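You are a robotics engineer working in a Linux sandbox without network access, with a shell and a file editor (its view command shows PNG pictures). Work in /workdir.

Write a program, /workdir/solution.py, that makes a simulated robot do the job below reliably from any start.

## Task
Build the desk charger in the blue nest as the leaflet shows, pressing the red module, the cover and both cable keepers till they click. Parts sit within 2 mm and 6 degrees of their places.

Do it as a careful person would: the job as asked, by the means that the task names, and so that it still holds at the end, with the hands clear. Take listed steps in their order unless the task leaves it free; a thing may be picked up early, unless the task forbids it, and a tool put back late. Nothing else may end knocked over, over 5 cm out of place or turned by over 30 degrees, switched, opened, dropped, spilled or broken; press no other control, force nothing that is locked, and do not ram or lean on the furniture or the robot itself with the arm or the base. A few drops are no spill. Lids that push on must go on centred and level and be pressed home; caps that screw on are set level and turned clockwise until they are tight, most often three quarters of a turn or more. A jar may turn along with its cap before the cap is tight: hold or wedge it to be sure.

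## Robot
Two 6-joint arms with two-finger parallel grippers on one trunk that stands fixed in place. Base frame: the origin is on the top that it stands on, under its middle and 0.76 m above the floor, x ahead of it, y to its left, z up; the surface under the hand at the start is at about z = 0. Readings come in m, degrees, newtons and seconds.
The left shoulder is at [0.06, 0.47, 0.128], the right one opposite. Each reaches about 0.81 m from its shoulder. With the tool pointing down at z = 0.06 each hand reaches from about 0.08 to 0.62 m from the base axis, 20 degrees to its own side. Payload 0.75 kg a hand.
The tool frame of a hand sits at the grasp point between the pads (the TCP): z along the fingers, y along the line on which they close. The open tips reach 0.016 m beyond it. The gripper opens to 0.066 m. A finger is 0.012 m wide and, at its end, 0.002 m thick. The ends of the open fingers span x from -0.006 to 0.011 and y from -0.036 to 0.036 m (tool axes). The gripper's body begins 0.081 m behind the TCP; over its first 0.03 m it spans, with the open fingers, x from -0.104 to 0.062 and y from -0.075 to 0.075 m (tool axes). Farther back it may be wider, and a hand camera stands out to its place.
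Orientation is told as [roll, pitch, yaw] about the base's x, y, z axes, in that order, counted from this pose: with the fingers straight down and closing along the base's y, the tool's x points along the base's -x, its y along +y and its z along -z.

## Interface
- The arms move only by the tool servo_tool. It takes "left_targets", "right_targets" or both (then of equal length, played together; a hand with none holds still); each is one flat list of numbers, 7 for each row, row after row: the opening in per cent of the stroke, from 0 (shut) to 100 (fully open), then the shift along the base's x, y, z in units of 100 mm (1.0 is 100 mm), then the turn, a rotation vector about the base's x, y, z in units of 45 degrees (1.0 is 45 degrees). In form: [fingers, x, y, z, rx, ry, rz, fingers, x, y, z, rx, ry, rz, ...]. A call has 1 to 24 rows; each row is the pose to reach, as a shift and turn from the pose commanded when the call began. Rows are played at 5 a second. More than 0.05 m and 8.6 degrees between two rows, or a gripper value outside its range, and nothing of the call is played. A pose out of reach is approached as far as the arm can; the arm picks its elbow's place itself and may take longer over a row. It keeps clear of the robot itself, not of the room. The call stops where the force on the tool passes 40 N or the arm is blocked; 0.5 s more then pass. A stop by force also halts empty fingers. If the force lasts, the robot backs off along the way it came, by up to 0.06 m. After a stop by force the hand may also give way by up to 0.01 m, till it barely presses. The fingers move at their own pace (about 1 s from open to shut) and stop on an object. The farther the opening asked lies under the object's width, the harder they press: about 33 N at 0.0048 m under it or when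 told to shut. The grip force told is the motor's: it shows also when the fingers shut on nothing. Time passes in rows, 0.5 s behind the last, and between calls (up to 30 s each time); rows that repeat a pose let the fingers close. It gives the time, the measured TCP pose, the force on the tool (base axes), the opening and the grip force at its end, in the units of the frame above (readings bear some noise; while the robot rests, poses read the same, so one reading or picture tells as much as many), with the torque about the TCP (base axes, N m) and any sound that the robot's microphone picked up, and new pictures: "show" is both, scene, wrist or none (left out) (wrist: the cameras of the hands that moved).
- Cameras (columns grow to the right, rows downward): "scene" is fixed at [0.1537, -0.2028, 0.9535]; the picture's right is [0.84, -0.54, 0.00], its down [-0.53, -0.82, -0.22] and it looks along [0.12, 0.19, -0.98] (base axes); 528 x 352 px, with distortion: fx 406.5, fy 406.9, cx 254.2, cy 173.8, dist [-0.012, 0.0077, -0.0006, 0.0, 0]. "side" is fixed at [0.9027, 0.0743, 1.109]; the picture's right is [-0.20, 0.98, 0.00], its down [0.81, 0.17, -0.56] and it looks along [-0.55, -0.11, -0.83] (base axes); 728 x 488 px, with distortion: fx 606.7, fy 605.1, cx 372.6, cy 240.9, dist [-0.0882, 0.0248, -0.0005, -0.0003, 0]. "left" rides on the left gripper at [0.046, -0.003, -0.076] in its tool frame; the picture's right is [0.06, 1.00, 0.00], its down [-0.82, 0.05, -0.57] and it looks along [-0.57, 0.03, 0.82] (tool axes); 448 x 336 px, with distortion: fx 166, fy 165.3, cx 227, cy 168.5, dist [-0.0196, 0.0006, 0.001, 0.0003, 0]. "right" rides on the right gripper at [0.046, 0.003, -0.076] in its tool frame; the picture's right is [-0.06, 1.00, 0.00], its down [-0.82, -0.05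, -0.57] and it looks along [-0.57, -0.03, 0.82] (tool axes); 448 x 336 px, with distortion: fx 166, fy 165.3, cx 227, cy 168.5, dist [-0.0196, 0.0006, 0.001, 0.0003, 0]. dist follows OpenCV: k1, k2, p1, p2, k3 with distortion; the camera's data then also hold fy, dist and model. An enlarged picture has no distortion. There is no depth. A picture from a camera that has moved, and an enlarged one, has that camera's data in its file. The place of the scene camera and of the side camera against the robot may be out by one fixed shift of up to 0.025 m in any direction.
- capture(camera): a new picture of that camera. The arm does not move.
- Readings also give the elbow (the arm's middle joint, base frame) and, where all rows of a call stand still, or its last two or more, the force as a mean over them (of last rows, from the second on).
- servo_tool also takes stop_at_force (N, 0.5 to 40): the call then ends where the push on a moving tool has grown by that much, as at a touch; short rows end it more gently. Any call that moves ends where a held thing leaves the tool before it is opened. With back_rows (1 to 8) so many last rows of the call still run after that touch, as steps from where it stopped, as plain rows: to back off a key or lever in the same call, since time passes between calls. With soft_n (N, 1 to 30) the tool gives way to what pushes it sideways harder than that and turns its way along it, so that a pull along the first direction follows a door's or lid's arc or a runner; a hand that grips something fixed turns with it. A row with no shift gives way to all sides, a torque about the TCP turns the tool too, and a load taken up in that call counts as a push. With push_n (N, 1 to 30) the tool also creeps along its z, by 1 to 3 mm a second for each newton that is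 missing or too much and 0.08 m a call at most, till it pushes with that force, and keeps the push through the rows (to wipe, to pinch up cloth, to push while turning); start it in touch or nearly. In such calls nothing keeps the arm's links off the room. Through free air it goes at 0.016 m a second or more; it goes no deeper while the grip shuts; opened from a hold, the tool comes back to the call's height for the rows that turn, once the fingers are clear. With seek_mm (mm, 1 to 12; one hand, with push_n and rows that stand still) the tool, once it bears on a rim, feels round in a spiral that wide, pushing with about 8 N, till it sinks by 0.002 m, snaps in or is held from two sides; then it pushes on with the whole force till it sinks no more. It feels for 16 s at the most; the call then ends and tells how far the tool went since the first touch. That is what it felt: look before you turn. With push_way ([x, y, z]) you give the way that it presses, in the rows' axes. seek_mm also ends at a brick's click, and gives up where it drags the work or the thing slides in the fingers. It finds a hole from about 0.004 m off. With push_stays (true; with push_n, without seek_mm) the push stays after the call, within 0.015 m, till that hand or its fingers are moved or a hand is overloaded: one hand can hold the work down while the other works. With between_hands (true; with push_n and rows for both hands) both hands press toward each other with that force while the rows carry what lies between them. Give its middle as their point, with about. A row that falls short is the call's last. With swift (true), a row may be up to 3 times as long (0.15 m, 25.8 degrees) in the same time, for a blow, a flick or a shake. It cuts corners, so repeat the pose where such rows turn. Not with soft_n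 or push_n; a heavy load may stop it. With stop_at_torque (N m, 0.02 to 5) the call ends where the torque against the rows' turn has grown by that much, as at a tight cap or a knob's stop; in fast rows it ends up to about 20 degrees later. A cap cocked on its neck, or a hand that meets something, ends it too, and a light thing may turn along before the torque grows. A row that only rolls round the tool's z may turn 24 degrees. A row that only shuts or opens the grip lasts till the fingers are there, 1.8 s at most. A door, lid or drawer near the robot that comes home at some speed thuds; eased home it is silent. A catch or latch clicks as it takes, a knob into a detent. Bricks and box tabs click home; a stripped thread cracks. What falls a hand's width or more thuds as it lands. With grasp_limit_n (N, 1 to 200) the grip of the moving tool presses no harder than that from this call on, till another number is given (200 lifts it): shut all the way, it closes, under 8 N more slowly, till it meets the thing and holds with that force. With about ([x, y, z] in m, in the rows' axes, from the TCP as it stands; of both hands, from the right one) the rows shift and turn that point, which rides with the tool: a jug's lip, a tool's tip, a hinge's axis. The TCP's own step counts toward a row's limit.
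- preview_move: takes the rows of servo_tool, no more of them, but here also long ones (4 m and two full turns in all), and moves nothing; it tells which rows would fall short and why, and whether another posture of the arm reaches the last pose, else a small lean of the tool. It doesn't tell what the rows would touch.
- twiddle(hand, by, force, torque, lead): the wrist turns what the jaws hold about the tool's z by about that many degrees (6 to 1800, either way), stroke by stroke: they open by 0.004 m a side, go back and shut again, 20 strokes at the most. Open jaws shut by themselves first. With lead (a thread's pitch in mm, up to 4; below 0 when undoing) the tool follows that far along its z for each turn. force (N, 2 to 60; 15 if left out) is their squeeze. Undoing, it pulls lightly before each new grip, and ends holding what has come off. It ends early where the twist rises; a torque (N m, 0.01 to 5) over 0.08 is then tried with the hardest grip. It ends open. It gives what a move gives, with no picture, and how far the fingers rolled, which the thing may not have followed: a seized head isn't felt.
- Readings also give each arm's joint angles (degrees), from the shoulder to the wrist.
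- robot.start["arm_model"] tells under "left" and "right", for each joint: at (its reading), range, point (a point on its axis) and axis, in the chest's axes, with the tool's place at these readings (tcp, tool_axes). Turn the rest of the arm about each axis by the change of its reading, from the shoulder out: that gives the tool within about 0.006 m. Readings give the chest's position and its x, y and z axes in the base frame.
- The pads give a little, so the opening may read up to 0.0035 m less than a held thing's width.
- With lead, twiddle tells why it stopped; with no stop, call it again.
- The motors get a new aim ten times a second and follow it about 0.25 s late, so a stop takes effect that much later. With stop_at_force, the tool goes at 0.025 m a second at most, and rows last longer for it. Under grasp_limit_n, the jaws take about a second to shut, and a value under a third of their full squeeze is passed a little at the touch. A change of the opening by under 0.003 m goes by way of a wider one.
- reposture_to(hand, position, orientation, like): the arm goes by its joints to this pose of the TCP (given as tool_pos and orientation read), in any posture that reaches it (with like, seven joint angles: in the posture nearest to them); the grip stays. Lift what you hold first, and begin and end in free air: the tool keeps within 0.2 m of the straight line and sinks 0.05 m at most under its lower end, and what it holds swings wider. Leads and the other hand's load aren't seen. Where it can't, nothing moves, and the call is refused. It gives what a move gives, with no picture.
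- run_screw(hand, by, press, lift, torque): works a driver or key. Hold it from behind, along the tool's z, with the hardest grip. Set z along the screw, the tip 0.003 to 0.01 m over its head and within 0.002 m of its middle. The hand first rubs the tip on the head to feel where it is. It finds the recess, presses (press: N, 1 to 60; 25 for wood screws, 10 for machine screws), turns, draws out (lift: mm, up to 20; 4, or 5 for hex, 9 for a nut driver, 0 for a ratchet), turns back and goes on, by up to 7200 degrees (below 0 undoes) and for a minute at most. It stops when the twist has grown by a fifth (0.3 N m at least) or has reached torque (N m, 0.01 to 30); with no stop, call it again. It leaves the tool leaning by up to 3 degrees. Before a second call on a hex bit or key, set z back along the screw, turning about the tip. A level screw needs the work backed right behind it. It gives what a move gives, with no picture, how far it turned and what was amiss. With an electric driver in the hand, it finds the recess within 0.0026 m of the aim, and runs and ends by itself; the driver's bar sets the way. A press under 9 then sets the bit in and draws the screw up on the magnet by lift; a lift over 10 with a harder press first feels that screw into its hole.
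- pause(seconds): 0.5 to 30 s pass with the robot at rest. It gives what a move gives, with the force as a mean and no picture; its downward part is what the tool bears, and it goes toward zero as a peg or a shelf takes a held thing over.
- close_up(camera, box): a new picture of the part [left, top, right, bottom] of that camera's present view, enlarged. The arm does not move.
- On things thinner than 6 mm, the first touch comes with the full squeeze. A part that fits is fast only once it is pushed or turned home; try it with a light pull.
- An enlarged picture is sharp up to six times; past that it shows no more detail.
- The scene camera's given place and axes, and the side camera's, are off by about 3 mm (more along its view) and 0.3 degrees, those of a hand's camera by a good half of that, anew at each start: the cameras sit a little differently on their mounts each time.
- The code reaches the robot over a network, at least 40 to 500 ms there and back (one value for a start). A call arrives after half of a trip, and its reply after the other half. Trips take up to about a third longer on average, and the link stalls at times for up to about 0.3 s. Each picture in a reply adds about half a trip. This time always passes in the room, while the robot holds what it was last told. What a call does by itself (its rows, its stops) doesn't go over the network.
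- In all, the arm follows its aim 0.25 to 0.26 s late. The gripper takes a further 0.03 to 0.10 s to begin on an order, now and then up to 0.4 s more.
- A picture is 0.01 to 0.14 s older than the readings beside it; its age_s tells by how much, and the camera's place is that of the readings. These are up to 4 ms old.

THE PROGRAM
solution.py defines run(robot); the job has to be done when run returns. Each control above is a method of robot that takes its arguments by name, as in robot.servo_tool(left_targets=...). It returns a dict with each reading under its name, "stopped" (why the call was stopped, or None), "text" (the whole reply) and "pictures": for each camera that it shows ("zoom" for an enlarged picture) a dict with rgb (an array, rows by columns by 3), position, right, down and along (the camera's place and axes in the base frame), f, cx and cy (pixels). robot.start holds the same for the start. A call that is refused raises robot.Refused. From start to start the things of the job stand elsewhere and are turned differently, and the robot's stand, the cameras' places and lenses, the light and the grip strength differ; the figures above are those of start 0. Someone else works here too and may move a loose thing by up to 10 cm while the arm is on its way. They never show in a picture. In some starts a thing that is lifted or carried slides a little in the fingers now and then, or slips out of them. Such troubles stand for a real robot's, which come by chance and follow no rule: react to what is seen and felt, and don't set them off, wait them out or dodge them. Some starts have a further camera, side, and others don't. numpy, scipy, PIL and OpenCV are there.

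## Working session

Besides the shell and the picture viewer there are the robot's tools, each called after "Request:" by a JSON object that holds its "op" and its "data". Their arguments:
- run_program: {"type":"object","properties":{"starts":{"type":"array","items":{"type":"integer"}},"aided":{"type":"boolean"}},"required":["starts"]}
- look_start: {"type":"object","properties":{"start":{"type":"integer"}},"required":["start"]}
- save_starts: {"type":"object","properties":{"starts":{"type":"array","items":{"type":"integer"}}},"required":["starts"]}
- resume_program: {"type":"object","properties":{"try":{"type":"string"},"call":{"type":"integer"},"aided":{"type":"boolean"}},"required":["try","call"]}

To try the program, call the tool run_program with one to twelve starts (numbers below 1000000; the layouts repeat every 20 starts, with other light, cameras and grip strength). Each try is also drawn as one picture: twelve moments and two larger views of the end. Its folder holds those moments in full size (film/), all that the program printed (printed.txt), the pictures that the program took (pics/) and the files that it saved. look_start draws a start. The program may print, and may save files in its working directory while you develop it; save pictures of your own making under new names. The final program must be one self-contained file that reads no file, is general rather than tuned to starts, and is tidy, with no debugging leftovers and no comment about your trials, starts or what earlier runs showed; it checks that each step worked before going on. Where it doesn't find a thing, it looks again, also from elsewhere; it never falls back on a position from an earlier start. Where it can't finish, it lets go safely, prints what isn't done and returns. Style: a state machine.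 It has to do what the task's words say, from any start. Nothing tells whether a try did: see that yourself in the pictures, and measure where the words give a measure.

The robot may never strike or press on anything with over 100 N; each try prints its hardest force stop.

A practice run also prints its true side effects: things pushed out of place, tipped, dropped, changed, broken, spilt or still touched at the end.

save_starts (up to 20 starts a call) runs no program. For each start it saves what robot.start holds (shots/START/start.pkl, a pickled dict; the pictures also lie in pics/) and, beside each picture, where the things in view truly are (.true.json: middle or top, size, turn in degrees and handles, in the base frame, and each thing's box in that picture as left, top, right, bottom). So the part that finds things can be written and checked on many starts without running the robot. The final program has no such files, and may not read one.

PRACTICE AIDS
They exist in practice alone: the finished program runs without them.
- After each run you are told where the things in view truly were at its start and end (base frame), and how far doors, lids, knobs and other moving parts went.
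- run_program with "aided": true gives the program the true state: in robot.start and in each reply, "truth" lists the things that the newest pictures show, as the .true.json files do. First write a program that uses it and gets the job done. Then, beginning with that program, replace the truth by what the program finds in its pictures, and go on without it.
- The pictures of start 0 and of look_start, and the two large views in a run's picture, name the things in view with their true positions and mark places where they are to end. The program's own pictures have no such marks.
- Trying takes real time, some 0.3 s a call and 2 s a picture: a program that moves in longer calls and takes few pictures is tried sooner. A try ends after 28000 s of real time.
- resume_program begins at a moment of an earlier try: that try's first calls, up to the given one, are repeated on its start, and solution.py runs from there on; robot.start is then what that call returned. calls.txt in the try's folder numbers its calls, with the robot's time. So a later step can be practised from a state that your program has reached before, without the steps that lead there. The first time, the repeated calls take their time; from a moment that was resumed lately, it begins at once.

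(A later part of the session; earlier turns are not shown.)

Request:
{"op": "run_program", "data": {"starts": [1056,1057,1058,1059,1062,1063,1064,1065,1066,1067,1068,1069], "aided": false}}

```text
start 1056: the program ran to its end; ended at 975 s after 484 calls; force stops 0; side effects: none; picture: runs/040_start1056/film.png
truly, at the start (base frame, m): assembly nest middle [0.175, -0.026, 0.011], turned -96.0 degrees; lower housing middle [0.457, 0.09, 0.02], turned -90.0 degrees; main board middle [0.288, 0.006, 0.021], turned 47.0 degrees; mains inlet middle [0.343, -0.112, 0.023], turned 54.0 degrees; blue port block middle [0.277, -0.172, 0.011], turned 3.0 degrees; orange port block middle [0.397, -0.007, 0.023], turned 93.0 degrees; cooling block middle [0.206, -0.148, 0.005], turned -71.0 degrees; light guide middle [0.215, 0.097, 0.016], turned -84.0 degrees; control module middle [0.256, 0.119, 0.003], turned 5.0 degrees; top cover middle [0.457, -0.038, 0.018], turned -90.0 degrees; cable keeper middle [0.26, -0.257, 0.008], turned -27.0 degrees; cable keeper middle [0.299, 0.144, 0.02], turned 101.0 degrees; kit tray middle [0.395, -0.022, 0.006], turned -90.0 degrees; torn foam tray middle [0.446, -0.294, 0.01], turned -105.0 degrees; feeder side door middle [0.445, -0.459, 0.271], turned to 0.0 degrees (shut 0.0, open 110.0); closing jig middle [0.33, 0.22, 0.021], turned -90.0 degrees
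truly, at the end (base frame, m): assembly nest middle [0.175, -0.026, 0.011], turned -96.0 degrees; lower housing middle [0.175, -0.026, 0.026], turned 84.0 degrees; main board middle [0.175, -0.027, 0.033], turned 84.0 degrees; mains inlet middle [0.17, -0.075, 0.033], turned 85.0 degrees; blue port block middle [0.167, 0.023, 0.033], turned 85.0 degrees; orange port block middle [0.193, 0.021, 0.033], turned 85.0 degrees; cooling block middle [0.175, -0.028, 0.033], turned -96.0 degrees; light guide middle [0.174, 0.0, 0.036], turned 77.0 degrees; control module middle [0.176, -0.014, 0.035], turned -97.0 degrees; top cover middle [0.175, -0.026, 0.042], turned 85.0 degrees; cable keeper middle [0.174, -0.034, 0.057], turned 85.0 degrees; cable keeper middle [0.172, -0.058, 0.057], turned 84.0 degrees; usb test plug middle [0.203, 0.525, 0.004], turned -90.0 degrees; electric screwdriver middle [0.268, -0.47, 0.02], turned -33.0 degrees
truly, parts that move: feeder side door turns from 0 (shut) to 110 (open) degrees: 0 at the start, 0 to 0 on the way, 0 at the end
The charger is built.

start 1057: the program ran to its end; ended at 1043 s after 555 calls; force stops 0; side effects: none; picture: runs/040_start1057/film.png
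truly, at the start (base frame, m): assembly nest middle [0.17, -0.055, 0.011], turned -96.0 degrees; lower housing middle [0.457, 0.04, 0.02], turned -90.0 degrees; main board middle [0.47, -0.22, 0.023], turned 169.0 degrees; mains inlet middle [0.283, -0.262, 0.011], turned 14.0 degrees; blue port block middle [0.332, 0.095, 0.023], turned -100.0 degrees; orange port block middle [0.216, -0.194, 0.011], turned -109.0 degrees; cooling block middle [0.264, -0.14, 0.005], turned 79.0 degrees; light guide middle [0.392, 0.12, 0.016], turned -27.0 degrees; control module middle [0.26, 0.024, 0.003], turned 50.0 degrees; top cover middle [0.457, -0.088, 0.018], turned -90.0 degrees; cable keeper middle [0.261, -0.206, 0.008], turned 54.0 degrees; cable keeper middle [0.377, -0.077, 0.02], turned 51.0 degrees; feeder side door middle [0.445, -0.509, 0.271], turned to 0.0 degrees (shut 0.0, open 110.0); charger shell middle [0.473, 0.49, 0.014], turned -85.0 degrees; charger shell middle [0.473, 0.435, 0.014], turned -91.0 degrees; charger tester middle [0.295, 0.6, 0.05], turned -90.0 degrees
truly, at the end (base frame, m): assembly nest middle [0.17, -0.055, 0.011], turned -96.0 degrees; lower housing middle [0.17, -0.054, 0.026], turned 84.0 degrees; main board middle [0.17, -0.054, 0.033], turned 84.0 degrees; mains inlet middle [0.165, -0.103, 0.033], turned 84.0 degrees; blue port block middle [0.162, -0.005, 0.033], turned 84.0 degrees; orange port block middle [0.188, -0.007, 0.033], turned 84.0 degrees; cooling block middle [0.17, -0.055, 0.033], turned -97.0 degrees; light guide middle [0.169, -0.027, 0.036], turned -9.0 degrees; control module middle [0.172, -0.041, 0.035], turned -97.0 degrees; top cover middle [0.17, -0.054, 0.042], turned 84.0 degrees; cable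 keeper middle [0.17, -0.062, 0.057], turned 84.0 degrees; cable keeper middle [0.167, -0.086, 0.057], turned 84.0 degrees; usb test plug middle [0.203, 0.475, 0.004], turned -90.0 degrees; fitted charger board middle [0.267, 0.386, 0.01], turned -105.0 degrees; tester power button middle [0.244, 0.525, 0.027], slid to -0.0 (shut 0.0, open 0.003); charger middle [0.278, 0.383, 0.01], turned -105.0 degrees
truly, parts that move: feeder side door turns from 0 (shut) to 110 (open) degrees: 0 at the start, 0 to 0 on the way, 0 at the end; tester power button slides from 0 (shut) to 3 (open) mm: -0 at the start, -0 to -0 on the way, -0 at the end; direction switch slides from 0 (shut) to 12 (open) mm: 0 at the start, 0 to 0 on the way, 0 at the end
The charger is built.

start 1058: the program ran to its end; ended at 1276 s after 675 calls; force stops 0; side effects: none; picture: runs/040_start1058/film.png
truly, at the start (base frame, m): assembly nest middle [0.18, 0.058, 0.011], turned -158.0 degrees; lower housing middle [0.457, 0.19, 0.02], turned -90.0 degrees; main board middle [0.455, -0.05, 0.022], turned -90.0 degrees; mains inlet middle [0.33, -0.009, 0.023], turned 152.0 degrees; blue port block middle [0.389, 0.273, 0.009], turned 22.0 degrees; orange port block middle [0.285, -0.119, 0.009], turned -33.0 degrees; cooling block middle [0.517, 0.014, 0.005], turned 29.0 degrees; light guide middle [0.38, 0.126, 0.026], turned -92.0 degrees; control module middle [0.242, -0.059, 0.003], turned -71.0 degrees; top cover middle [0.457, 0.062, 0.018], turned -90.0 degrees; cable keeper middle [0.191, 0.199, 0.008], turned -45.0 degrees; cable keeper middle [0.287, -0.168, 0.008], turned -11.0 degrees; torn foam tray middle [0.446, -0.194, 0.01], turned -105.0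 degrees; kit tray middle [0.395, 0.078, 0.006], turned -90.0 degrees; feeder side door middle [0.445, -0.359, 0.271], turned to 0.0 degrees (shut 0.0, open 110.0); closing jig middle [0.33, 0.32, 0.021], turned -90.0 degrees
truly, at the end (base frame, m): assembly nest middle [0.18, 0.058, 0.011], turned -158.0 degrees; lower housing middle [0.18, 0.058, 0.026], turned 22.0 degrees; main board middle [0.179, 0.058, 0.033], turned 22.0 degrees; mains inlet middle [0.134, 0.04, 0.033], turned 22.0 degrees; blue port block middle [0.22, 0.088, 0.033], turned 21.0 degrees; orange port block middle [0.23, 0.064, 0.033], turned 21.0 degrees; cooling block middle [0.178, 0.058, 0.033], turned -158.0 degrees; light guide middle [0.203, 0.071, 0.036], turned 7.0 degrees; control module middle [0.191, 0.062, 0.035], turned -159.0 degrees; top cover middle [0.18, 0.058, 0.042], turned 22.0 degrees; cable keeper middle [0.172, 0.055, 0.057], turned 22.0 degrees; cable keeper middle [0.15, 0.046, 0.057], turned 22.0 degrees; electric screwdriver middle [0.268, -0.37, 0.02], turned -33.0 degrees
truly, parts that move: feeder side door turns from 0 (shut) to 110 (open) degrees: 0 at the start, 0 to 0 on the way, 0 at the end; direction switch slides from 0 (shut) to 12 (open) mm: 0 at the start, 0 to 0 on the way, 0 at the end; air valve turns from 0 (shut) to 90 (open) degrees: 90 at the start, 90 to 90 on the way, 90 at the end
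The charger is built.

start 1059: the program ran to its end; ended at 867 s after 484 calls; force stops 0; side effects: none; picture: runs/040_start1059/film.png
truly, at the start (base frame, m): assembly nest middle [0.202, 0.098, 0.011], turned -111.0 degrees; lower housing middle [0.457, 0.09, 0.02], turned -90.0 degrees; main board middle [0.455, -0.15, 0.022], turned -90.0 degrees; mains inlet middle [0.4, 0.134, 0.023], turned 158.0 degrees; blue port block middle [0.241, -0.1, 0.011], turned -3.0 degrees; orange port block middle [0.366, -0.005, 0.023], turned -149.0 degrees; cooling block middle [0.182, -0.075, 0.005], turned -165.0 degrees; light guide middle [0.513, -0.055, 0.016], turned 82.0 degrees; control module middle [0.233, -0.162, 0.003], turned -17.0 degrees; top cover middle [0.457, -0.038, 0.018], turned -90.0 degrees; cable keeper middle [0.326, -0.13, 0.02], turned -15.0 degrees; cable keeper middle [0.517, 0.041, 0.008], turned 77.0 degrees; closing jig middle [0.33, 0.22, 0.021], turned -90.0 degrees; fitted charger board middle [0.291, 0.334, 0.01], turned -50.0 degrees; charger middle [0.3, 0.342, 0.01], turned -50.0 degrees; screwed charger board middle [0.475, 0.22, 0.02], turned -80.0 degrees
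truly, at the end (base frame, m): assembly nest middle [0.202, 0.098, 0.011], turned -111.0 degrees; lower housing middle [0.202, 0.097, 0.026], turned -111.0 degrees; main board middle [0.202, 0.097, 0.033], turned -111.0 degrees; mains inlet middle [0.219, 0.143, 0.033], turned -111.0 degrees; blue port block middle [0.197, 0.047, 0.033], turned -111.0 degrees; orange port block middle [0.172, 0.056, 0.033], turned -111.0 degrees; cooling block middle [0.202, 0.098, 0.033], turned 69.0 degrees; light guide middle [0.196, 0.071, 0.036], turned 161.0 degrees; control module middle [0.197, 0.085, 0.035], turned 69.0 degrees; top cover middle [0.202, 0.097, 0.042], turned -111.0 degrees; cable keeper middle [0.214, 0.127, 0.057], turned 69.0 degrees; cable keeper middle [0.205, 0.105, 0.057], turned -111.0 degrees; usb test plug middle [0.203, 0.525, 0.004], turned -90.0 degrees; fitted charger board middle [0.267, 0.436, 0.01], turned -105.0 degrees; charger middle [0.278, 0.433, 0.01], turned -105.0 degrees; electric screwdriver middle [0.268, -0.47, 0.02], turned -33.0 degrees
truly, parts that move: feeder side door turns from 0 (shut) to 110 (open) degrees: 0 at the start, 0 to 0 on the way, 0 at the end
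The charger is built.

start 1062: the program ran to its end; ended at 1011 s after 467 calls; force stops 0; side effects: none; picture: runs/040_start1062/film.png
truly, at the start (base frame, m): assembly nest middle [0.19, -0.014, 0.011], turned -95.0 degrees; lower housing middle [0.42, 0.107, 0.022], turned -104.0 degrees; main board middle [0.426, -0.16, 0.023], turned -38.0 degrees; mains inlet middle [0.247, 0.112, 0.011], turned -165.0 degrees; blue port block middle [0.316, 0.051, 0.023], turned -9.0 degrees; orange port block middle [0.334, -0.099, 0.023], turned -91.0 degrees; cooling block middle [0.297, -0.211, 0.005], turned -98.0 degrees; light guide middle [0.209, 0.125, 0.016], turned -65.0 degrees; control module middle [0.325, 0.098, 0.018], turned -90.0 degrees; top cover middle [0.457, -0.038, 0.018], turned -90.0 degrees; cable keeper middle [0.494, 0.103, 0.02], turned 88.0 degrees; cable keeper middle [0.395, -0.014, 0.02], turned 84.0 degrees; closing jig middle [0.33, 0.22, 0.021], turned -90.0 degrees; torn foam tray middle [0.446, -0.294, 0.01], turned -105.0 degrees; feeder side door middle [0.445, -0.459, 0.271], turned to 0.0 degrees (shut 0.0, open 110.0); kit tray middle [0.395, -0.022, 0.006], turned -90.0 degrees
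truly, at the end (base frame, m): assembly nest middle [0.191, -0.014, 0.011], turned -95.0 degrees; lower housing middle [0.191, -0.015, 0.026], turned 85.0 degrees; main board middle [0.191, -0.015, 0.033], turned 85.0 degrees; mains inlet middle [0.186, -0.063, 0.033], turned 85.0 degrees; blue port block middle [0.183, 0.035, 0.033], turned 85.0 degrees; orange port block middle [0.208, 0.033, 0.033], turned 84.0 degrees; cooling block middle [0.191, -0.016, 0.033], turned -95.0 degrees; light guide middle [0.189, 0.012, 0.036], turned 112.0 degrees; control module middle [0.192, -0.002, 0.035], turned -95.0 degrees; top cover middle [0.191, -0.015, 0.042], turned 84.0 degrees; cable keeper middle [0.19, -0.023, 0.057], turned 85.0 degrees; cable keeper middle [0.188, -0.047, 0.057], turned 84.0 degrees; usb test plug middle [0.203, 0.525, 0.004], turned -90.0 degrees; electric screwdriver middle [0.268, -0.47, 0.02], turned -33.0 degrees; charger middle [0.278, 0.433, 0.01], turned -105.0 degrees; tester power button middle [0.244, 0.575, 0.027], slid to -0.0 (shut 0.0, open 0.003)
truly, parts that move: feeder side door turns from 0 (shut) to 110 (open) degrees: 0 at the start, 0 to 0 on the way, 0 at the end; direction switch slides from 0 (shut) to 12 (open) mm: 0 at the start, 0 to 0 on the way, 0 at the end; tester power button slides from 0 (shut) to 3 (open) mm: -0 at the start, -0 to -0 on the way, -0 at the end
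The charger is built.

start 1063: the program ran to its end; ended at 1132 s after 515 calls; force stops 0; side effects: none; picture: runs/040_start1063/film.png
truly, at the start (base frame, m): assembly nest middle [0.17, -0.093, 0.011], turned 160.0 degrees; lower housing middle [0.457, -0.01, 0.02], turned -90.0 degrees; main board middle [0.455, -0.25, 0.022], turned -90.0 degrees; mains inlet middle [0.437, 0.086, 0.011], turned -178.0 degrees; blue port block middle [0.384, -0.232, 0.023], turned 130.0 degrees; orange port block middle [0.371, -0.272, 0.023], turned 117.0 degrees; cooling block middle [0.521, 0.049, 0.005], turned -2.0 degrees; light guide middle [0.22, -0.257, 0.016], turned -73.0 degrees; control module middle [0.325, -0.002, 0.018], turned -90.0 degrees; top cover middle [0.457, -0.138, 0.018], turned -90.0 degrees; cable keeper middle [0.512, -0.251, 0.007], turned 164.0 degrees; cable keeper middle [0.262, -0.271, 0.008], turned -48.0 degrees; closing jig middle [0.33, 0.12, 0.021], turned -90.0 degrees; fitted charger board middle [0.291, 0.234, 0.01], turned -50.0 degrees; charger middle [0.3, 0.242, 0.01], turned -50.0 degrees; kit tray middle [0.395, -0.122, 0.006], turned -90.0 degrees
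truly, at the end (base frame, m): assembly nest middle [0.17, -0.093, 0.011], turned 160.0 degrees; lower housing middle [0.17, -0.093, 0.026], turned -20.0 degrees; main board middle [0.17, -0.093, 0.033], turned -20.0 degrees; mains inlet middle [0.124, -0.076, 0.033], turned -20.0 degrees; blue port block middle [0.22, -0.097, 0.033], turned -20.0 degrees; orange port block middle [0.212, -0.122, 0.033], turned -20.0 degrees; cooling block middle [0.169, -0.092, 0.033], turned 160.0 degrees; light guide middle [0.197, -0.098, 0.036], turned 178.0 degrees; control module middle [0.182, -0.097, 0.035], turned -20.0 degrees; top cover middle [0.17, -0.093, 0.042], turned -19.0 degrees; cable keeper middle [0.14, -0.082, 0.057], turned -20.0 degrees; cable keeper middle [0.163, -0.09, 0.057], turned -20.0 degrees; usb test plug middle [0.203, 0.425, 0.004], turned -90.0 degrees; tester power button middle [0.244, 0.475, 0.027], slid to -0.0 (shut 0.0, open 0.003); test button middle [0.244, 0.522, 0.027], slid to -0.0 (shut 0.0, open 0.003); fitted charger board middle [0.267, 0.336, 0.01], turned -105.0 degrees
truly, parts that move: tester power button slides from 0 (shut) to 3 (open) mm: -0 at the start, -0 to -0 on the way, -0 at the end; test button slides from 0 (shut) to 3 (open) mm: -0 at the start, -0 to -0 on the way, -0 at the end
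The charger is built.

start 1064: the program ran to its end; ended at 960 s after 496 calls; force stops 0; side effects: none; picture: runs/040_start1064/film.png
truly, at the start (base frame, m): assembly nest middle [0.184, -0.033, 0.011], turned -160.0 degrees; lower housing middle [0.457, 0.09, 0.02], turned -90.0 degrees; main board middle [0.47, -0.164, 0.023], turned -178.0 degrees; mains inlet middle [0.346, 0.147, 0.023], turned -65.0 degrees; blue port block middle [0.376, -0.173, 0.023], turned -24.0 degrees; orange port block middle [0.315, -0.219, 0.009], turned 99.0 degrees; cooling block middle [0.388, -0.055, 0.017], turned -63.0 degrees; light guide middle [0.278, 0.137, 0.016], turned 123.0 degrees; control module middle [0.225, 0.091, 0.003], turned -155.0 degrees; top cover middle [0.457, -0.038, 0.018], turned -90.0 degrees; cable keeper middle [0.232, -0.148, 0.008], turned -111.0 degrees; cable keeper middle [0.413, 0.203, 0.008], turned 65.0 degrees; kit tray middle [0.395, -0.022, 0.006], turned -90.0 degrees; closing jig middle [0.33, 0.22, 0.021], turned -90.0 degrees; torn foam tray middle [0.446, -0.294, 0.01], turned -105.0 degrees; screwed charger board middle [0.475, 0.22, 0.02], turned -80.0 degrees
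truly, at the end (base frame, m): assembly nest middle [0.184, -0.034, 0.011], turned -159.0 degrees; lower housing middle [0.184, -0.033, 0.026], turned 21.0 degrees; main board middle [0.185, -0.033, 0.033], turned 20.0 degrees; mains inlet middle [0.139, -0.05, 0.033], turned 21.0 degrees; blue port block middle [0.225, -0.004, 0.033], turned 21.0 degrees; orange port block middle [0.234, -0.028, 0.033], turned 21.0 degrees; cooling block middle [0.184, -0.034, 0.033], turned -160.0 degrees; light guide middle [0.208, -0.02, 0.036], turned 22.0 degrees; control module middle [0.197, -0.029, 0.035], turned -160.0 degrees; top cover middle [0.184, -0.033, 0.042], turned 21.0 degrees; cable keeper middle [0.154, -0.045, 0.057], turned 21.0 degrees; cable keeper middle [0.177, -0.036, 0.057], turned 21.0 degrees; usb test plug middle [0.203, 0.525, 0.004], turned -90.0 degrees; electric screwdriver middle [0.268, -0.47, 0.02], turned -33.0 degrees; fitted charger board middle [0.267, 0.436, 0.01], turned -105.0 degrees; charger middle [0.278, 0.433, 0.01], turned -105.0 degrees
truly, parts that move: feeder side door turns from 0 (shut) to 110 (open) degrees: 0 at the start, 0 to 0 on the way, 0 at the end
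The charger is built.

start 1065: the program ran to its end; ended at 1098 s after 545 calls; force stops 0; side effects: none; picture: runs/040_start1065/film.png
truly, at the start (base frame, m): assembly nest middle [0.188, -0.107, 0.011], turned -112.0 degrees; lower housing middle [0.446, -0.02, 0.022], turned -16.0 degrees; main board middle [0.455, -0.25, 0.022], turned -90.0 degrees; mains inlet middle [0.414, 0.086, 0.011], turned -151.0 degrees; blue port block middle [0.262, -0.266, 0.011], turned 136.0 degrees; orange port block middle [0.521, -0.161, 0.011], turned 145.0 degrees; cooling block middle [0.385, -0.157, 0.017], turned -18.0 degrees; light guide middle [0.22, 0.042, 0.016], turned -46.0 degrees; control module middle [0.27, -0.08, 0.003], turned -12.0 degrees; top cover middle [0.457, -0.138, 0.018], turned -90.0 degrees; cable keeper middle [0.534, 0.102, 0.008], turned 161.0 degrees; cable keeper middle [0.266, -0.375, 0.008], turned 106.0 degrees; closing jig middle [0.33, 0.12, 0.021], turned -90.0 degrees; kit tray middle [0.395, -0.122, 0.006], turned -90.0 degrees; screwed charger board middle [0.475, 0.12, 0.02], turned -80.0 degrees; fitted charger board middle [0.291, 0.234, 0.01], turned -50.0 degrees
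truly, at the end (base frame, m): assembly nest middle [0.188, -0.106, 0.011], turned -112.0 degrees; lower housing middle [0.188, -0.107, 0.026], turned 68.0 degrees; main board middle [0.188, -0.107, 0.033], turned 67.0 degrees; mains inlet middle [0.17, -0.152, 0.033], turned 68.0 degrees; blue port block middle [0.194, -0.057, 0.033], turned 68.0 degrees; orange port block middle [0.218, -0.067, 0.033], turned 68.0 degrees; cooling block middle [0.188, -0.108, 0.033], turned -113.0 degrees; light guide middle [0.195, -0.08, 0.036], turned -75.0 degrees; control module middle [0.193, -0.095, 0.035], turned -113.0 degrees; top cover middle [0.188, -0.107, 0.042], turned 68.0 degrees; cable keeper middle [0.176, -0.137, 0.057], turned 68.0 degrees; cable keeper middle [0.185, -0.115, 0.057], turned -112.0 degrees; usb test plug middle [0.203, 0.425, 0.004], turned -90.0 degrees; fitted charger board middle [0.267, 0.336, 0.01], turned -105.0 degrees; charger middle [0.278, 0.333, 0.01], turned -105.0 degrees
truly, parts that move: feeder side door turns from 0 (shut) to 110 (open) degrees: 0 at the start, 0 to 0 on the way, 0 at the end
The charger is built.

start 1066: the program ran to its end; ended at 927 s after 472 calls; force stops 0; side effects: none; picture: runs/040_start1066/film.png
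truly, at the start (base frame, m): assembly nest middle [0.188, 0.125, 0.011], turned 29.0 degrees; lower housing middle [0.442, 0.213, 0.022], turned 48.0 degrees; main board middle [0.427, -0.034, 0.023], turned -3.0 degrees; mains inlet middle [0.332, 0.147, 0.023], turned 129.0 degrees; blue port block middle [0.296, 0.016, 0.023], turned -15.0 degrees; orange port block middle [0.52, 0.098, 0.011], turned 177.0 degrees; cooling block middle [0.265, -0.06, 0.005], turned -172.0 degrees; light guide middle [0.528, 0.187, 0.016], turned -79.0 degrees; control module middle [0.27, 0.237, 0.003], turned 180.0 degrees; top cover middle [0.457, 0.062, 0.018], turned -90.0 degrees; cable keeper middle [0.52, -0.006, 0.008], turned -153.0 degrees; cable keeper middle [0.397, 0.068, 0.02], turned 58.0 degrees; closing jig middle [0.33, 0.32, 0.021], turned -90.0 degrees; screwed charger board middle [0.475, 0.32, 0.02], turned -80.0 degrees; kit tray middle [0.395, 0.078, 0.006], turned -90.0 degrees; screwed charger board middle [0.49, 0.41, 0.02], turned -110.0 degrees
truly, at the end (base frame, m): assembly nest middle [0.188, 0.125, 0.011], turned 29.0 degrees; lower housing middle [0.188, 0.125, 0.026], turned 30.0 degrees; main board middle [0.188, 0.125, 0.033], turned 29.0 degrees; mains inlet middle [0.146, 0.101, 0.033], turned 30.0 degrees; blue port block middle [0.224, 0.161, 0.033], turned 29.0 degrees; orange port block middle [0.237, 0.138, 0.033], turned 29.0 degrees; cooling block middle [0.187, 0.125, 0.033], turned -151.0 degrees; light guide middle [0.209, 0.142, 0.036], turned 45.0 degrees; control module middle [0.199, 0.132, 0.035], turned -151.0 degrees; top cover middle [0.188, 0.125, 0.042], turned 30.0 degrees; cable keeper middle [0.181, 0.121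, 0.057], turned 30.0 degrees; cable keeper middle [0.16, 0.109, 0.057], turned 29.0 degrees; electric screwdriver middle [0.268, -0.37, 0.02], turned -33.0 degrees; fitted charger board middle [0.291, 0.434, 0.01], turned -50.0 degrees; usb test plug middle [0.203, 0.625, 0.004], turned -90.0 degrees
truly, parts that move: direction switch slides from 0 (shut) to 12 (open) mm: 0 at the start, 0 to 0 on the way, 0 at the end; feeder side door turns from 0 (shut) to 110 (open) degrees: 0 at the start, 0 to 0 on the way, 0 at the end
The charger is built.

start 1067: the program ran to its end; ended at 1238 s after 566 calls; force stops 0; side effects: none; picture: runs/040_start1067/film.png
truly, at the start (base frame, m): assembly nest middle [0.179, -0.134, 0.011], turned 105.0 degrees; lower housing middle [0.457, 0.04, 0.02], turned -90.0 degrees; main board middle [0.308, -0.26, 0.02], turned -28.0 degrees; mains inlet middle [0.222, 0.046, 0.011], turned -92.0 degrees; blue port block middle [0.345, -0.148, 0.023], turned -165.0 degrees; orange port block middle [0.346, -0.082, 0.023], turned -73.0 degrees; cooling block middle [0.506, -0.225, 0.012], turned 180.0 degrees; light guide middle [0.177, 0.031, 0.016], turned 112.0 degrees; control module middle [0.325, 0.048, 0.018], turned -90.0 degrees; top cover middle [0.457, -0.088, 0.018], turned -90.0 degrees; cable keeper middle [0.275, 0.092, 0.008], turned 34.0 degrees; cable keeper middle [0.469, -0.186, 0.019], turned -88.0 degrees; feeder side door middle [0.445, -0.509, 0.271], turned to 0.0 degrees (shut 0.0, open 110.0); closing jig middle [0.33, 0.17, 0.021], turned -90.0 degrees; torn foam tray middle [0.446, -0.344, 0.01], turned -105.0 degrees; kit tray middle [0.395, -0.072, 0.006], turned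 -90.0 degrees
truly, at the end (base frame, m): assembly nest middle [0.179, -0.134, 0.011], turned 105.0 degrees; lower housing middle [0.179, -0.133, 0.026], turned -75.0 degrees; main board middle [0.179, -0.133, 0.033], turned -75.0 degrees; mains inlet middle [0.167, -0.086, 0.033], turned -75.0 degrees; blue port block middle [0.204, -0.177, 0.033], turned -75.0 degrees; orange port block middle [0.179, -0.184, 0.033], turned -75.0 degrees; cooling block middle [0.179, -0.132, 0.033], turned 105.0 degrees; light guide middle [0.19, -0.158, 0.036], turned 77.0 degrees; control module middle [0.182, -0.146, 0.035], turned -75.0 degrees; top cover middle [0.179, -0.133, 0.042], turned -75.0 degrees; cable keeper middle [0.177, -0.126, 0.057], turned -75.0 degrees; cable keeper middle [0.171, -0.102, 0.057], turned 105.0 degrees; usb test plug middle [0.203, 0.475, 0.004], turned -90.0 degrees; fitted charger board middle [0.267, 0.386, 0.01], turned -105.0 degrees; tester power button middle [0.244, 0.525, 0.027], slid to -0.0 (shut 0.0, open 0.003); charger middle [0.278, 0.383, 0.01], turned -105.0 degrees
truly, parts that move: feeder side door turns from 0 (shut) to 110 (open) degrees: 0 at the start, 0 to 0 on the way, 0 at the end; manual feed button slides from 0 (shut) to 3 (open) mm: -0 at the start, -0 to -0 on the way, -0 at the end; tester power button slides from 0 (shut) to 3 (open) mm: -0 at the start, -0 to -0 on the way, -0 at the end
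blue port block: its place is not where it was
blue port block: its place is not where it was
The charger is built.

start 1068: the program ran to its end; ended at 892 s after 464 calls; force stops 0; side effects: none; picture: runs/040_start1068/film.png
truly, at the start (base frame, m): assembly nest middle [0.186, 0.089, 0.011], turned 20.0 degrees; lower housing middle [0.472, 0.19, 0.022], turned 1.0 degrees; main board middle [0.364, 0.127, 0.023], turned 177.0 degrees; mains inlet middle [0.348, 0.232, 0.023], turned -118.0 degrees; blue port block middle [0.354, -0.027, 0.023], turned 78.0 degrees; orange port block middle [0.519, -0.021, 0.011], turned -155.0 degrees; cooling block middle [0.199, -0.157, 0.005], turned -64.0 degrees; light guide middle [0.272, -0.006, 0.006], turned 90.0 degrees; control module middle [0.436, 0.272, 0.003], turned -164.0 degrees; top cover middle [0.457, 0.062, 0.018], turned -90.0 degrees; cable keeper middle [0.264, 0.221, 0.008], turned -68.0 degrees; cable keeper middle [0.379, -0.064, 0.02], turned 71.0 degrees; closing jig middle [0.33, 0.32, 0.021], turned -90.0 degrees; screwed charger board middle [0.475, 0.32, 0.02], turned -80.0 degrees; fitted charger board middle [0.291, 0.434, 0.01], turned -50.0 degrees; charger middle [0.301, 0.442, 0.01], turned -50.0 degrees
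truly, at the end (base frame, m): assembly nest middle [0.186, 0.089, 0.011], turned 20.0 degrees; lower housing middle [0.186, 0.089, 0.026], turned 20.0 degrees; main board middle [0.186, 0.089, 0.033], turned 20.0 degrees; mains inlet middle [0.141, 0.072, 0.033], turned 20.0 degrees; blue port block middle [0.228, 0.118, 0.033], turned 20.0 degrees; orange port block middle [0.237, 0.094, 0.033], turned 20.0 degrees; cooling block middle [0.186, 0.089, 0.033], turned -160.0 degrees; light guide middle [0.21, 0.103, 0.036], turned -9.0 degrees; control module middle [0.198, 0.094, 0.035], turned -161.0 degrees; top cover middle [0.186, 0.089, 0.042], turned 20.0 degrees; cable keeper middle [0.179, 0.086, 0.057], turned 20.0 degrees; cable keeper middle [0.156, 0.078, 0.057], turned 21.0 degrees; electric screwdriver middle [0.268, -0.37, 0.02], turned -33.0 degrees; fitted charger board middle [0.291, 0.434, 0.01], turned -50.0 degrees; usb test plug middle [0.203, 0.625, 0.004], turned -90.0 degrees; fitted charger board middle [0.267, 0.536, 0.01], turned -105.0 degrees
truly, parts that move: feeder side door turns from 0 (shut) to 110 (open) degrees: 0 at the start, 0 to 0 on the way, 0 at the end; direction switch slides from 0 (shut) to 12 (open) mm: 0 at the start, 0 to 0 on the way, 0 at the end
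The charger is built.

start 1069: the program ran to its end; ended at 1037 s after 493 calls; force stops 0; side effects: none; picture: runs/040_start1069/film.png
truly, at the start (base frame, m): assembly nest middle [0.182, 0.048, 0.011], turned -84.0 degrees; lower housing middle [0.457, 0.19, 0.02], turned -90.0 degrees; main board middle [0.455, -0.05, 0.022], turned -90.0 degrees; mains inlet middle [0.515, -0.073, 0.011], turned -63.0 degrees; blue port block middle [0.34, 0.096, 0.023], turned -159.0 degrees; orange port block middle [0.376, 0.138, 0.023], turned -13.0 degrees; cooling block middle [0.379, -0.042, 0.021], turned -90.0 degrees; light guide middle [0.194, 0.237, 0.016], turned -78.0 degrees; control module middle [0.409, 0.303, 0.003], turned -143.0 degrees; top cover middle [0.457, 0.062, 0.018], turned -90.0 degrees; cable keeper middle [0.237, 0.316, 0.008], turned 63.0 degrees; cable keeper middle [0.343, -0.077, 0.02], turned -147.0 degrees; kit tray middle [0.395, 0.078, 0.006], turned -90.0 degrees; closing jig middle [0.33, 0.32, 0.021], turned -90.0 degrees; screwed charger board middle [0.475, 0.32, 0.02], turned -80.0 degrees; torn foam tray middle [0.446, -0.194, 0.01], turned -105.0 degrees
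truly, at the end (base frame, m): assembly nest middle [0.182, 0.048, 0.011], turned -84.0 degrees; lower housing middle [0.182, 0.048, 0.026], turned -84.0 degrees; main board middle [0.182, 0.048, 0.033], turned -84.0 degrees; mains inlet middle [0.177, 0.097, 0.033], turned -85.0 degrees; blue port block middle [0.199, 0.001, 0.033], turned -84.0 degrees; orange port block middle [0.173, -0.002, 0.033], turned -84.0 degrees; cooling block middle [0.182, 0.049, 0.033], turned 96.0 degrees; light guide middle [0.189, 0.022, 0.036], turned -80.0 degrees; control module middle [0.183, 0.035, 0.035], turned 96.0 degrees; top cover middle [0.182, 0.048, 0.042], turned -85.0 degrees; cable keeper middle [0.181, 0.056, 0.057], turned 95.0 degrees; cable keeper middle [0.179, 0.08, 0.057], turned -85.0 degrees; electric screwdriver middle [0.268, -0.37, 0.02], turned -33.0 degrees
truly, parts that move: feeder side door turns from 0 (shut) to 110 (open) degrees: 0 at the start, 0 to 0 on the way, 0 at the end; direction switch slides from 0 (shut) to 12 (open) mm: 0 at the start, 0 to 0 on the way, 0 at the end
The charger is built.
```

View /workdir/runs/040_start1067/film.png

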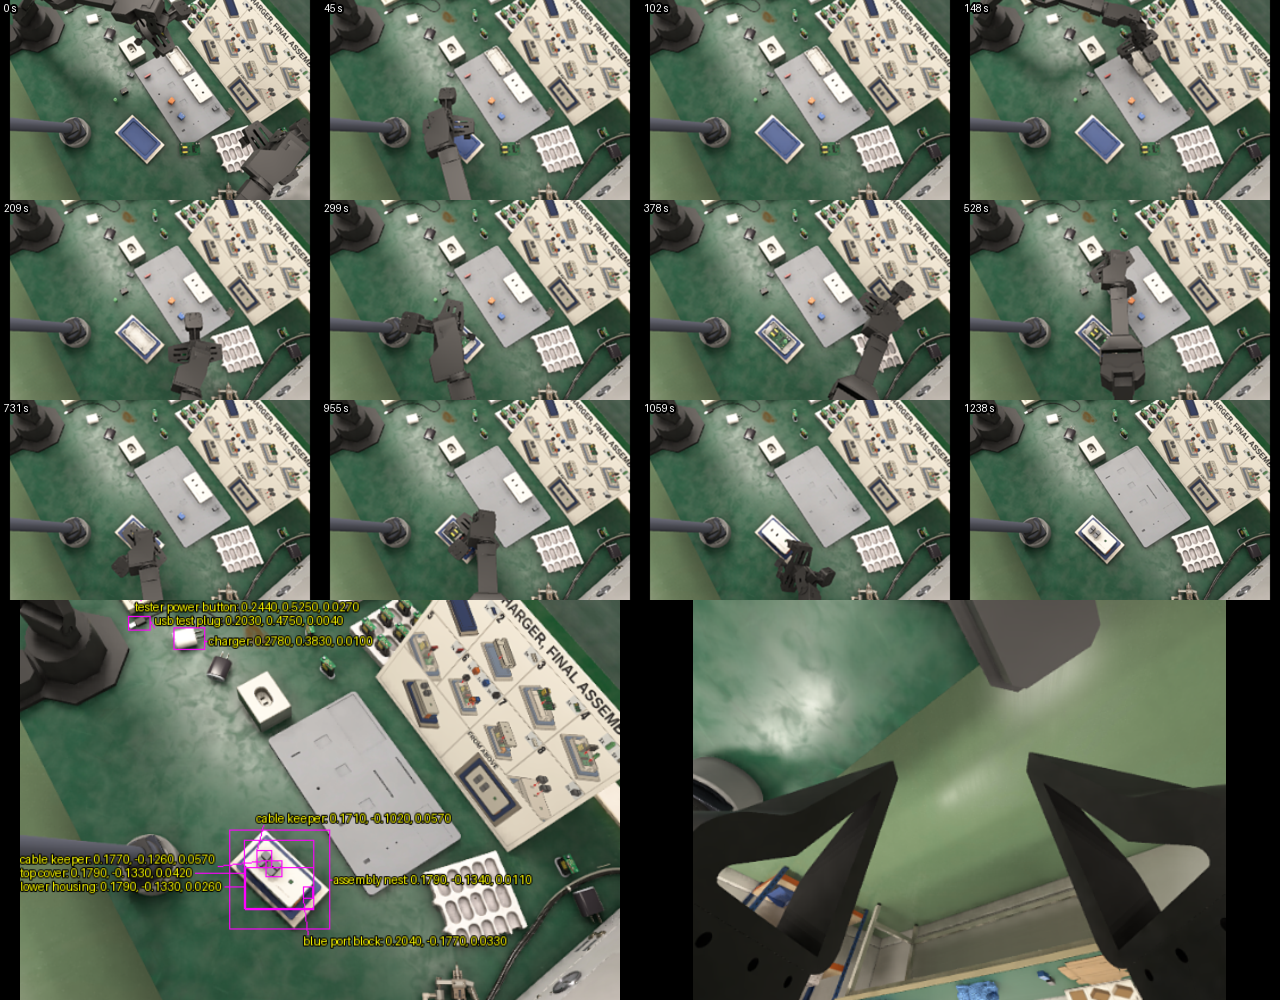

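```bash
cd /workdir && ls runs/040_start1067 runs/040_start1067/film && ls runs/040_start1067/pics | wc -l && head -c 1500 runs/040_start1067/calls.txt && cat runs/040_start1067/printed.txt | cut -c1-300 && cat src/c_parts.py
```

```text
runs/040_start1067:
calls.txt
film
film.png
pics
printed.txt
solution.py

runs/040_start1067/film:
00_0s.png
01_45s.png
02_102s.png
03_148s.png
04_209s.png
05_299s.png
06_378s.png
07_528s.png
08_731s.png
09_955s.png
10_1059s.png
11_1238s.png
356
1 1.0 s reposture_to
2 6.0 s servo_tool
3 7.9 s servo_tool
4 9.0 s reposture_to
5 13.9 s servo_tool
6 15.4 s servo_tool
7 15.8 s close_up
8 16.5 s close_up
9 17.1 s close_up
10 17.7 s close_up
11 18.3 s close_up
12 18.9 s close_up
13 19.5 s close_up
14 20.2 s close_up
15 20.8 s close_up
16 21.3 s close_up
17 22.0 s close_up
18 22.5 s close_up
19 29.9 s servo_tool
20 30.3 s close_up
21 31.5 s close_up
22 34.4 s servo_tool
23 34.8 s close_up
24 39.0 s servo_tool
25 39.4 s close_up
26 44.7 s servo_tool
27 47.8 s servo_tool
28 48.3 s close_up
29 51.7 s servo_tool
30 52.0 s close_up
31 84.4 s servo_tool
32 84.9 s close_up
33 90.9 s servo_tool
34 93.5 s servo_tool
35 94.0 s close_up
36 101.7 s servo_tool
37 103.7 s servo_tool
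38 108.8 s servo_tool
39 111.4 s servo_tool
40 111.8 s close_up
41 112.9 s close_up
42 115.2 s servo_tool
43 115.7 s close_up
44 120.9 s servo_tool
45 123.7 s servo_tool
46 124.3 s close_up
47 126.9 s servo_tool
48 127.4 s close_up
49 131.2 s servo_tool
50 131.6 s close_up
51 136.3 s servo_tool
52 136.7 s close_up
53 138.9 s servo_tool
54 140.5 s servo_tool
55 142.8 s servo_tool
56 144.3 s servo_tool
57 145.8 s servo_tool
58 147.6 s servo_tool
59 149.8 s servo_tool
60 151.7 s servo_tool
61 152.1 s close_up
62 156.1 s servo_tool
63 156.6 s close_up
64 159.1 s servo_tool
65 159.5 s close_up
66 162.6 s servo_tool
67 163.0 s close_up
68 165.9 s servo_tool
69 168.6 s servo_tool
70 169.0 s close_up
71 171.0 s servo_tool
72 172.6 s servo_tool
73 175.2 s servo_tool
74blue port block: its place is not where it was
blue port block: its place is not where it was
The charger is built.


# ---------------------------------------------------------------- the things of the job

SIDES = (-1, 1)
NEST_FLOOR, TRAY_TOP = 16.0, 12.0


def nest_solids():
    pocket = outline(56.6, 29.5, 4.9)
    return [box(80, 45, (0, 12.3), 'steel', fillet=0.4),
            box(68.45, 39.35, (12.3, 21), 'navy', 4.1, fillet=0.4),
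            loft([(pocket, NEST_FLOOR), (pocket, 21)], None),
            loft([(pocket, 17.6), (outline(58.2, 31.2, 4.9), 21)], None)]


def tray_solids():
    return [box(175, 100, (0, TRAY_TOP), 'steel', 8, fillet=0.5)]


def housing_solids():
    """An open box with three gaps in its end walls, and two rails and two posts for the board."""
    solids = [box(56, 29, (0, 20), 'white', 4.65, fillet=0.5),
              box(53.1, 26.1, (6.3, 20), None, 2.3),
              box(39.3, 26.1, (3.2, 6.3), None),
              box((-56, -53.1), 11.05, (6.3, 20), None)]
    for s in SIDES:
        solids += [box((53.1, 56), (4.55 * s, 21.55 * s), (6.3, 20), None),
                   box(34.85, (15.85 * s, 22.25 * s), (3.2, 6.3), 'white')]
    return solids + [lathe(31.1 * s, -18, [(1.95, 6.3), (1.95, 10.9), (0.55, 14.8)], 'white', 12) for s in SIDES]


def board_solids():
    """The board with its holes, chips, transformer, the module's socket and three capacitors."""
    holes = [(-31, -18, 2.4), (31, -18, 2.4), (27, 4, 2.4), (-1, -10, 1.45), (-1, 10, 1.45)]
    chips = [(-16, 18, 3, 1.5, 'black'), (21, -12, 2, 2, 'black'), (-18, -18, 2.5, 2, 'black'),
             (12, 18, 0.85, 1.5, 'gold'), (29, -9, 0.8, 1.5, 'gold'), (-10, -18, 0.8, 1.5, 'gold')]
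    solids = [box(36, 23, (0, 1.6), 'green', 2.1)]
    solids += [box((x - a, x + a), (y - a, y + a), (0, 1.6), None) for x, y, a in holes]
    solids += [box((x - a, x + a), (y - b, y + b), (1.6, 2.2), colour) for x, y, a, b, colour in chips]
    solids += [box((-28.9, -13.1), (5.4 * s, 10.9 * s), (1.6, 20.85), 'yellow', fillet=1) for s in SIDES]
    solids += [box((-31.85, -10.15), 5.4, (1.6, 21.25), 'black'),
               box((9.5, 16.5), 11.95, (1.6, 6.55), 'black'),
               box((11.62, 14.38), 9.55, (1.6, 6.55), None)]
    for x in (-31, 22, 31):
        solids += [lathe(x, 18, [(3.3, 1.6), (3.3, 12.5)], 'black', 16, fillet=0.5),
                   lathe(x, 18, [(2.9, 12.2), (2.9, 12.5)], 'metal', 16, paint=True)]
    return solids


def guide_solids():
    return [lathe(0, 0, [(6, 3.9), (6, 26)], 'mint', 24, fillet=0.4),
            lathe(0, 0, [(0.65, 0), (1.85, 2.7), (1.85, 3.9)], 'mint pin', 12),
            lathe(0, 0, [(2.5, 26), (2.5, 27.6), (0.85, 32)], 'mint tip', 12)]


def cooler_solids():
    fins = [box((1.35 * s, 5 * s), (y - 0.73, y + 0.73), (4, 26), 'metal')
            for s in SIDES for y in np.linspace(-14.27, 14.27, 7)]
    pins = [lathe(0, 10 * s, [(0.2, 0), (1, 2.3), (1, 4)], 'metal pin', 10) for s in SIDES]
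    return [box(1.35, 15, (4, 26), 'metal'), *fins, *pins]


def module_solids():
    chips = [box((0.8 * s, 2.7 * s), 8, (4.7, 16.8), 'black') for s in SIDES]
    return [box(2.95, 13, (18.1, 22), 'red', fillet=0.4),
            box(0.8, 13, (4.5, 18.1), 'red'),
            box(0.8, 9.1, (0, 4.5), 'gold'), *chips]


def block_solids(colour, half):
    """The inlet or a port block: grooved for the housing's wall, with two pads on its top."""
    pads = [box((-8.2, -4.47), (3.17 * s, 4.95 * s), (20.7, 21), 'brass pad', paint=True) for s in SIDES]
    return [box((-9.05, 3.92), half, (0, 21), colour, fillet=0.3),
            box((3.92, 7.7), half - 2.37, (0, 21), colour),
            box((7.7, 9.05), half, (0, 21), colour, fillet=0.3), *pads]


def cover_solids():
    """A lid with three gaps in its end walls, a hole for the light guide and two for the keepers."""
    solids = [box(56, 29, (2.6, 18), 'white', 4.9, fillet=0.6),
              box(53.6, 26.6, (0, 16), None, 2.7),
              box(40, 25.8, (0, 16), 'white'),
              box((-56, -53.6), 10.9, (0, 11), None),
              box((23.7, 30.4), (0.65, 7.35), (16, 18), None)]
    solids += [box((53.6, 56), (4.6 * s, 21.4 * s), (0, 11), None) for s in SIDES]
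    return solids + [box((x - 2.7, x + 2.7), 5.25, (16, 18), None) for x in (-32, -8)]


def keeper_solids():
    return [box(7, 13, (2.95, 16), 'grey', 3.05, fillet=0.3),
            box(2.25, 4.9, (0, 2.95), 'grey peg', fillet=0.4),
            box(7, 0.96, (12, 16), None),
            loft([(circle(0, 12, 2.5, 14), x) for x in (-7, 7)], None, axis=0)]


def finger_solids(s):
    tip, root = outline((-2.2, 7.9), (0.1 * s, 1.7 * s)), outline((-21.3, 17.9), (5.4 * s, 24.7 * s))
    return [loft([(tip, 16), (root, -36)], 'black')]


class Kind:
    """What is known about one sort of thing, in its own frame; z is up when it is fitted.

    spacing, cell: how finely its model's edges and inside are sampled.
    rests: its axes that may point up when it lies loose.
    stands: those on which it may be put down on the way.
    turns: how many times it looks the same in a full turn about z.
    faces: for each axis along which the fingers may close, where the two faces are and
        their flat patches (u0, u1, v0, v1) in the two other axes, and a cost if they are risky.
    anchors: the points that the fingers may aim at, the best first.
    waist: the height about which it looks much the same when turned over.
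    contrast: how well its edges show where the light is poor.
    """

    def __init__(self, solids, spacing, cell, rests=(Z,), stands=(Z,), turns=1, faces=None, anchors=(),
                 waist=None, contrast=1.0):
        self.solids, self.spacing, self.cell = solids, spacing, cell
        self.rests, self.stands, self.faces, self.anchors, self.contrast = rests, stands, faces, anchors, contrast
        self.twins = np.array([turn(Z, 360 * k / turns) for k in range(turns)])
        axes = () if waist is None else (X, Y) if turns == 1 else (X,)
        self.flips = [shift(0, 0, 2 * waist) @ turn(axis, 180) for axis in axes]

    def model(self):
        return Model(self.solids, self.spacing, self.cell)

    def resting(self, R, place, floor):
        """The pose that has this rotation, its middle over the place and its lowest point on the floor."""
        middle = R @ self.model.middle
        return pose(R, (place[0] - middle[0], place[1] - middle[1], floor - (self.model.hull @ R[2]).min()))


def block_kind(colour, half):
    sides = (Z, X, -X, Y, -Y, -Z)
    return Kind(block_solids(colour, half), 1.0, 0.4, rests=sides, stands=sides, anchors=[(0, 0, 10.5)], waist=10.5,
                faces={0: (-9.05, 9.05, [(-half, half, 0, 21)]),
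                       1: (-half, half, [(-9, 4, 0, 21), (7.7, 9, 0, 21)]),
                       2: (0, 21, [(-9, 9, -half, half)])})


NEST = Kind(nest_solids(), 2.5, 0.7, turns=2)
TRAY = Kind(tray_solids(), 3.0, 2.0, turns=2)
FINGERS = {s: Kind(finger_solids(s), 1.2, 0.7) for s in SIDES}
HOUSING = Kind(housing_solids(), 2.0, 0.6, anchors=[(x, 0, 10) for x in (0, -20, 20, -38, 38)],
               faces={1: (-29, 29, [(-50, 50, 0, 20)])})
BOARD = Kind(board_solids(), 1.5, 0.5, anchors=[(-19.5, 0, 11)],
             faces={0: (-31.85, -10.15, [(-5.4, 5.4, 2, 21)]),
                    1: (-10.9, 10.9, [(-24.5, -13.5, 2, 20.5)])})
GUIDE = Kind(guide_solids(), 1.0, 0.4, rests=(Z, X), stands=(X,), turns=24, anchors=[(0, 0, 17)], waist=15,
             faces={1: (-6, 6, [(-4, 4, 4, 26)])}, contrast=0.55)
COOLER = Kind(cooler_solids(), 1.2, 0.3, rests=(X, Z, Y, -Z), stands=(X, Y, -Z), turns=2, anchors=[(0, 0, 15)],
              faces={0: (-5, 5, [(-15, 15, 4, 26)]),
                     1: (-15, 15, [(-5, 5, 4, 26)]),
                     2: (4, 26, [(-5, 5, -8, 8)])}, waist=15)
MODULE = Kind(module_solids(), 1.0, 0.3, rests=(X, Z, -Z), stands=(X,), turns=2, anchors=[(0, 0, 15), (0, 0, 18)],
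              faces={1: (-13, 13, [(-3, 3, 18, 22), (-1, 1, 4.5, 18)]),
                     2: (0, 22, [(-0.8, 0.8, -9, 9)], 4)})
INLET, ORANGE_PORT, BLUE_PORT = block_kind('black', 13), block_kind('orange', 10.5), block_kind('blue', 10.5)
COVER = Kind(cover_solids(), 2.0, 0.6, anchors=[(0, 0, 10)], faces={1: (-29, 29, [(-50, 50, 3, 18)])})
KEEPER = Kind(keeper_solids(), 1.0, 0.4, rests=(Z, X, Y, -Z), stands=(Z, X, Y, -Z), turns=2, anchors=[(0, 0, 9.5)],
              faces={0: (-7, 7, [(-10, 10, 3, 16)]),
                     1: (-13, 13, [(-4.5, 4.5, 3, 16)])}, waist=9.5)
SHELLS, LOOK_ALIKE = (HOUSING, COVER), (COOLER, INLET, KEEPER)

# The leaflet's steps. seat is the part's pose in its base and sink how far it goes down after it
# first meets the base. press is the spot, in its own frame, that is pushed till it clicks, and
# proud how high over its seat it may stand before that.
Step = collections.namedtuple('Step', 'name kind base seat sink press proud', defaults=[None, 0.0])
STEPS = [
    Step('lower housing', HOUSING, 'nest', shift(0, 0, NEST_FLOOR), 4.6),
    Step('main board', BOARD, 'lower housing', shift(0, 0, 6.7), 8.3),
    Step('light guide', GUIDE, 'main board', shift(27, 4, -2.3), 3.9),
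    Step('cooling block', COOLER, 'main board', shift(-1, 0, -2.4), 4),
    Step('red module', MODULE, 'main board', shift(13, 0, 2), 4.5, (0, 0, 22), 4.0),
    Step('mains inlet', INLET, 'lower housing', shift(-48.6, 0, 6.8) @ turn(Z, 180), 13.2),
    Step('orange port block', ORANGE_PORT, 'lower housing', shift(48.6, -13.1, 6.8), 13.2),
    Step('blue port block', BLUE_PORT, 'lower housing', shift(48.6, 13.1, 6.8), 13.2),
    Step('top cover', COVER, 'lower housing', shift(0, 0, 17.8), 6.6, (5, 0, 18), 4.0),
    Step('first cable keeper', KEEPER, 'top cover', shift(-8, 0, 15.05), 2.95, (0, 0, 16), 2.4),
    Step('second cable keeper', KEEPER, 'top cover', shift(-32, 0, 15.05), 2.95, (0, 0, 16), 2.4),
]
# The shut charger goes back into the nest by its cover, should it have come out.
RESEAT = Step('top cover', COVER, 'nest', STEPS[0].seat @ STEPS[-3].seat, STEPS[0].sink)
```

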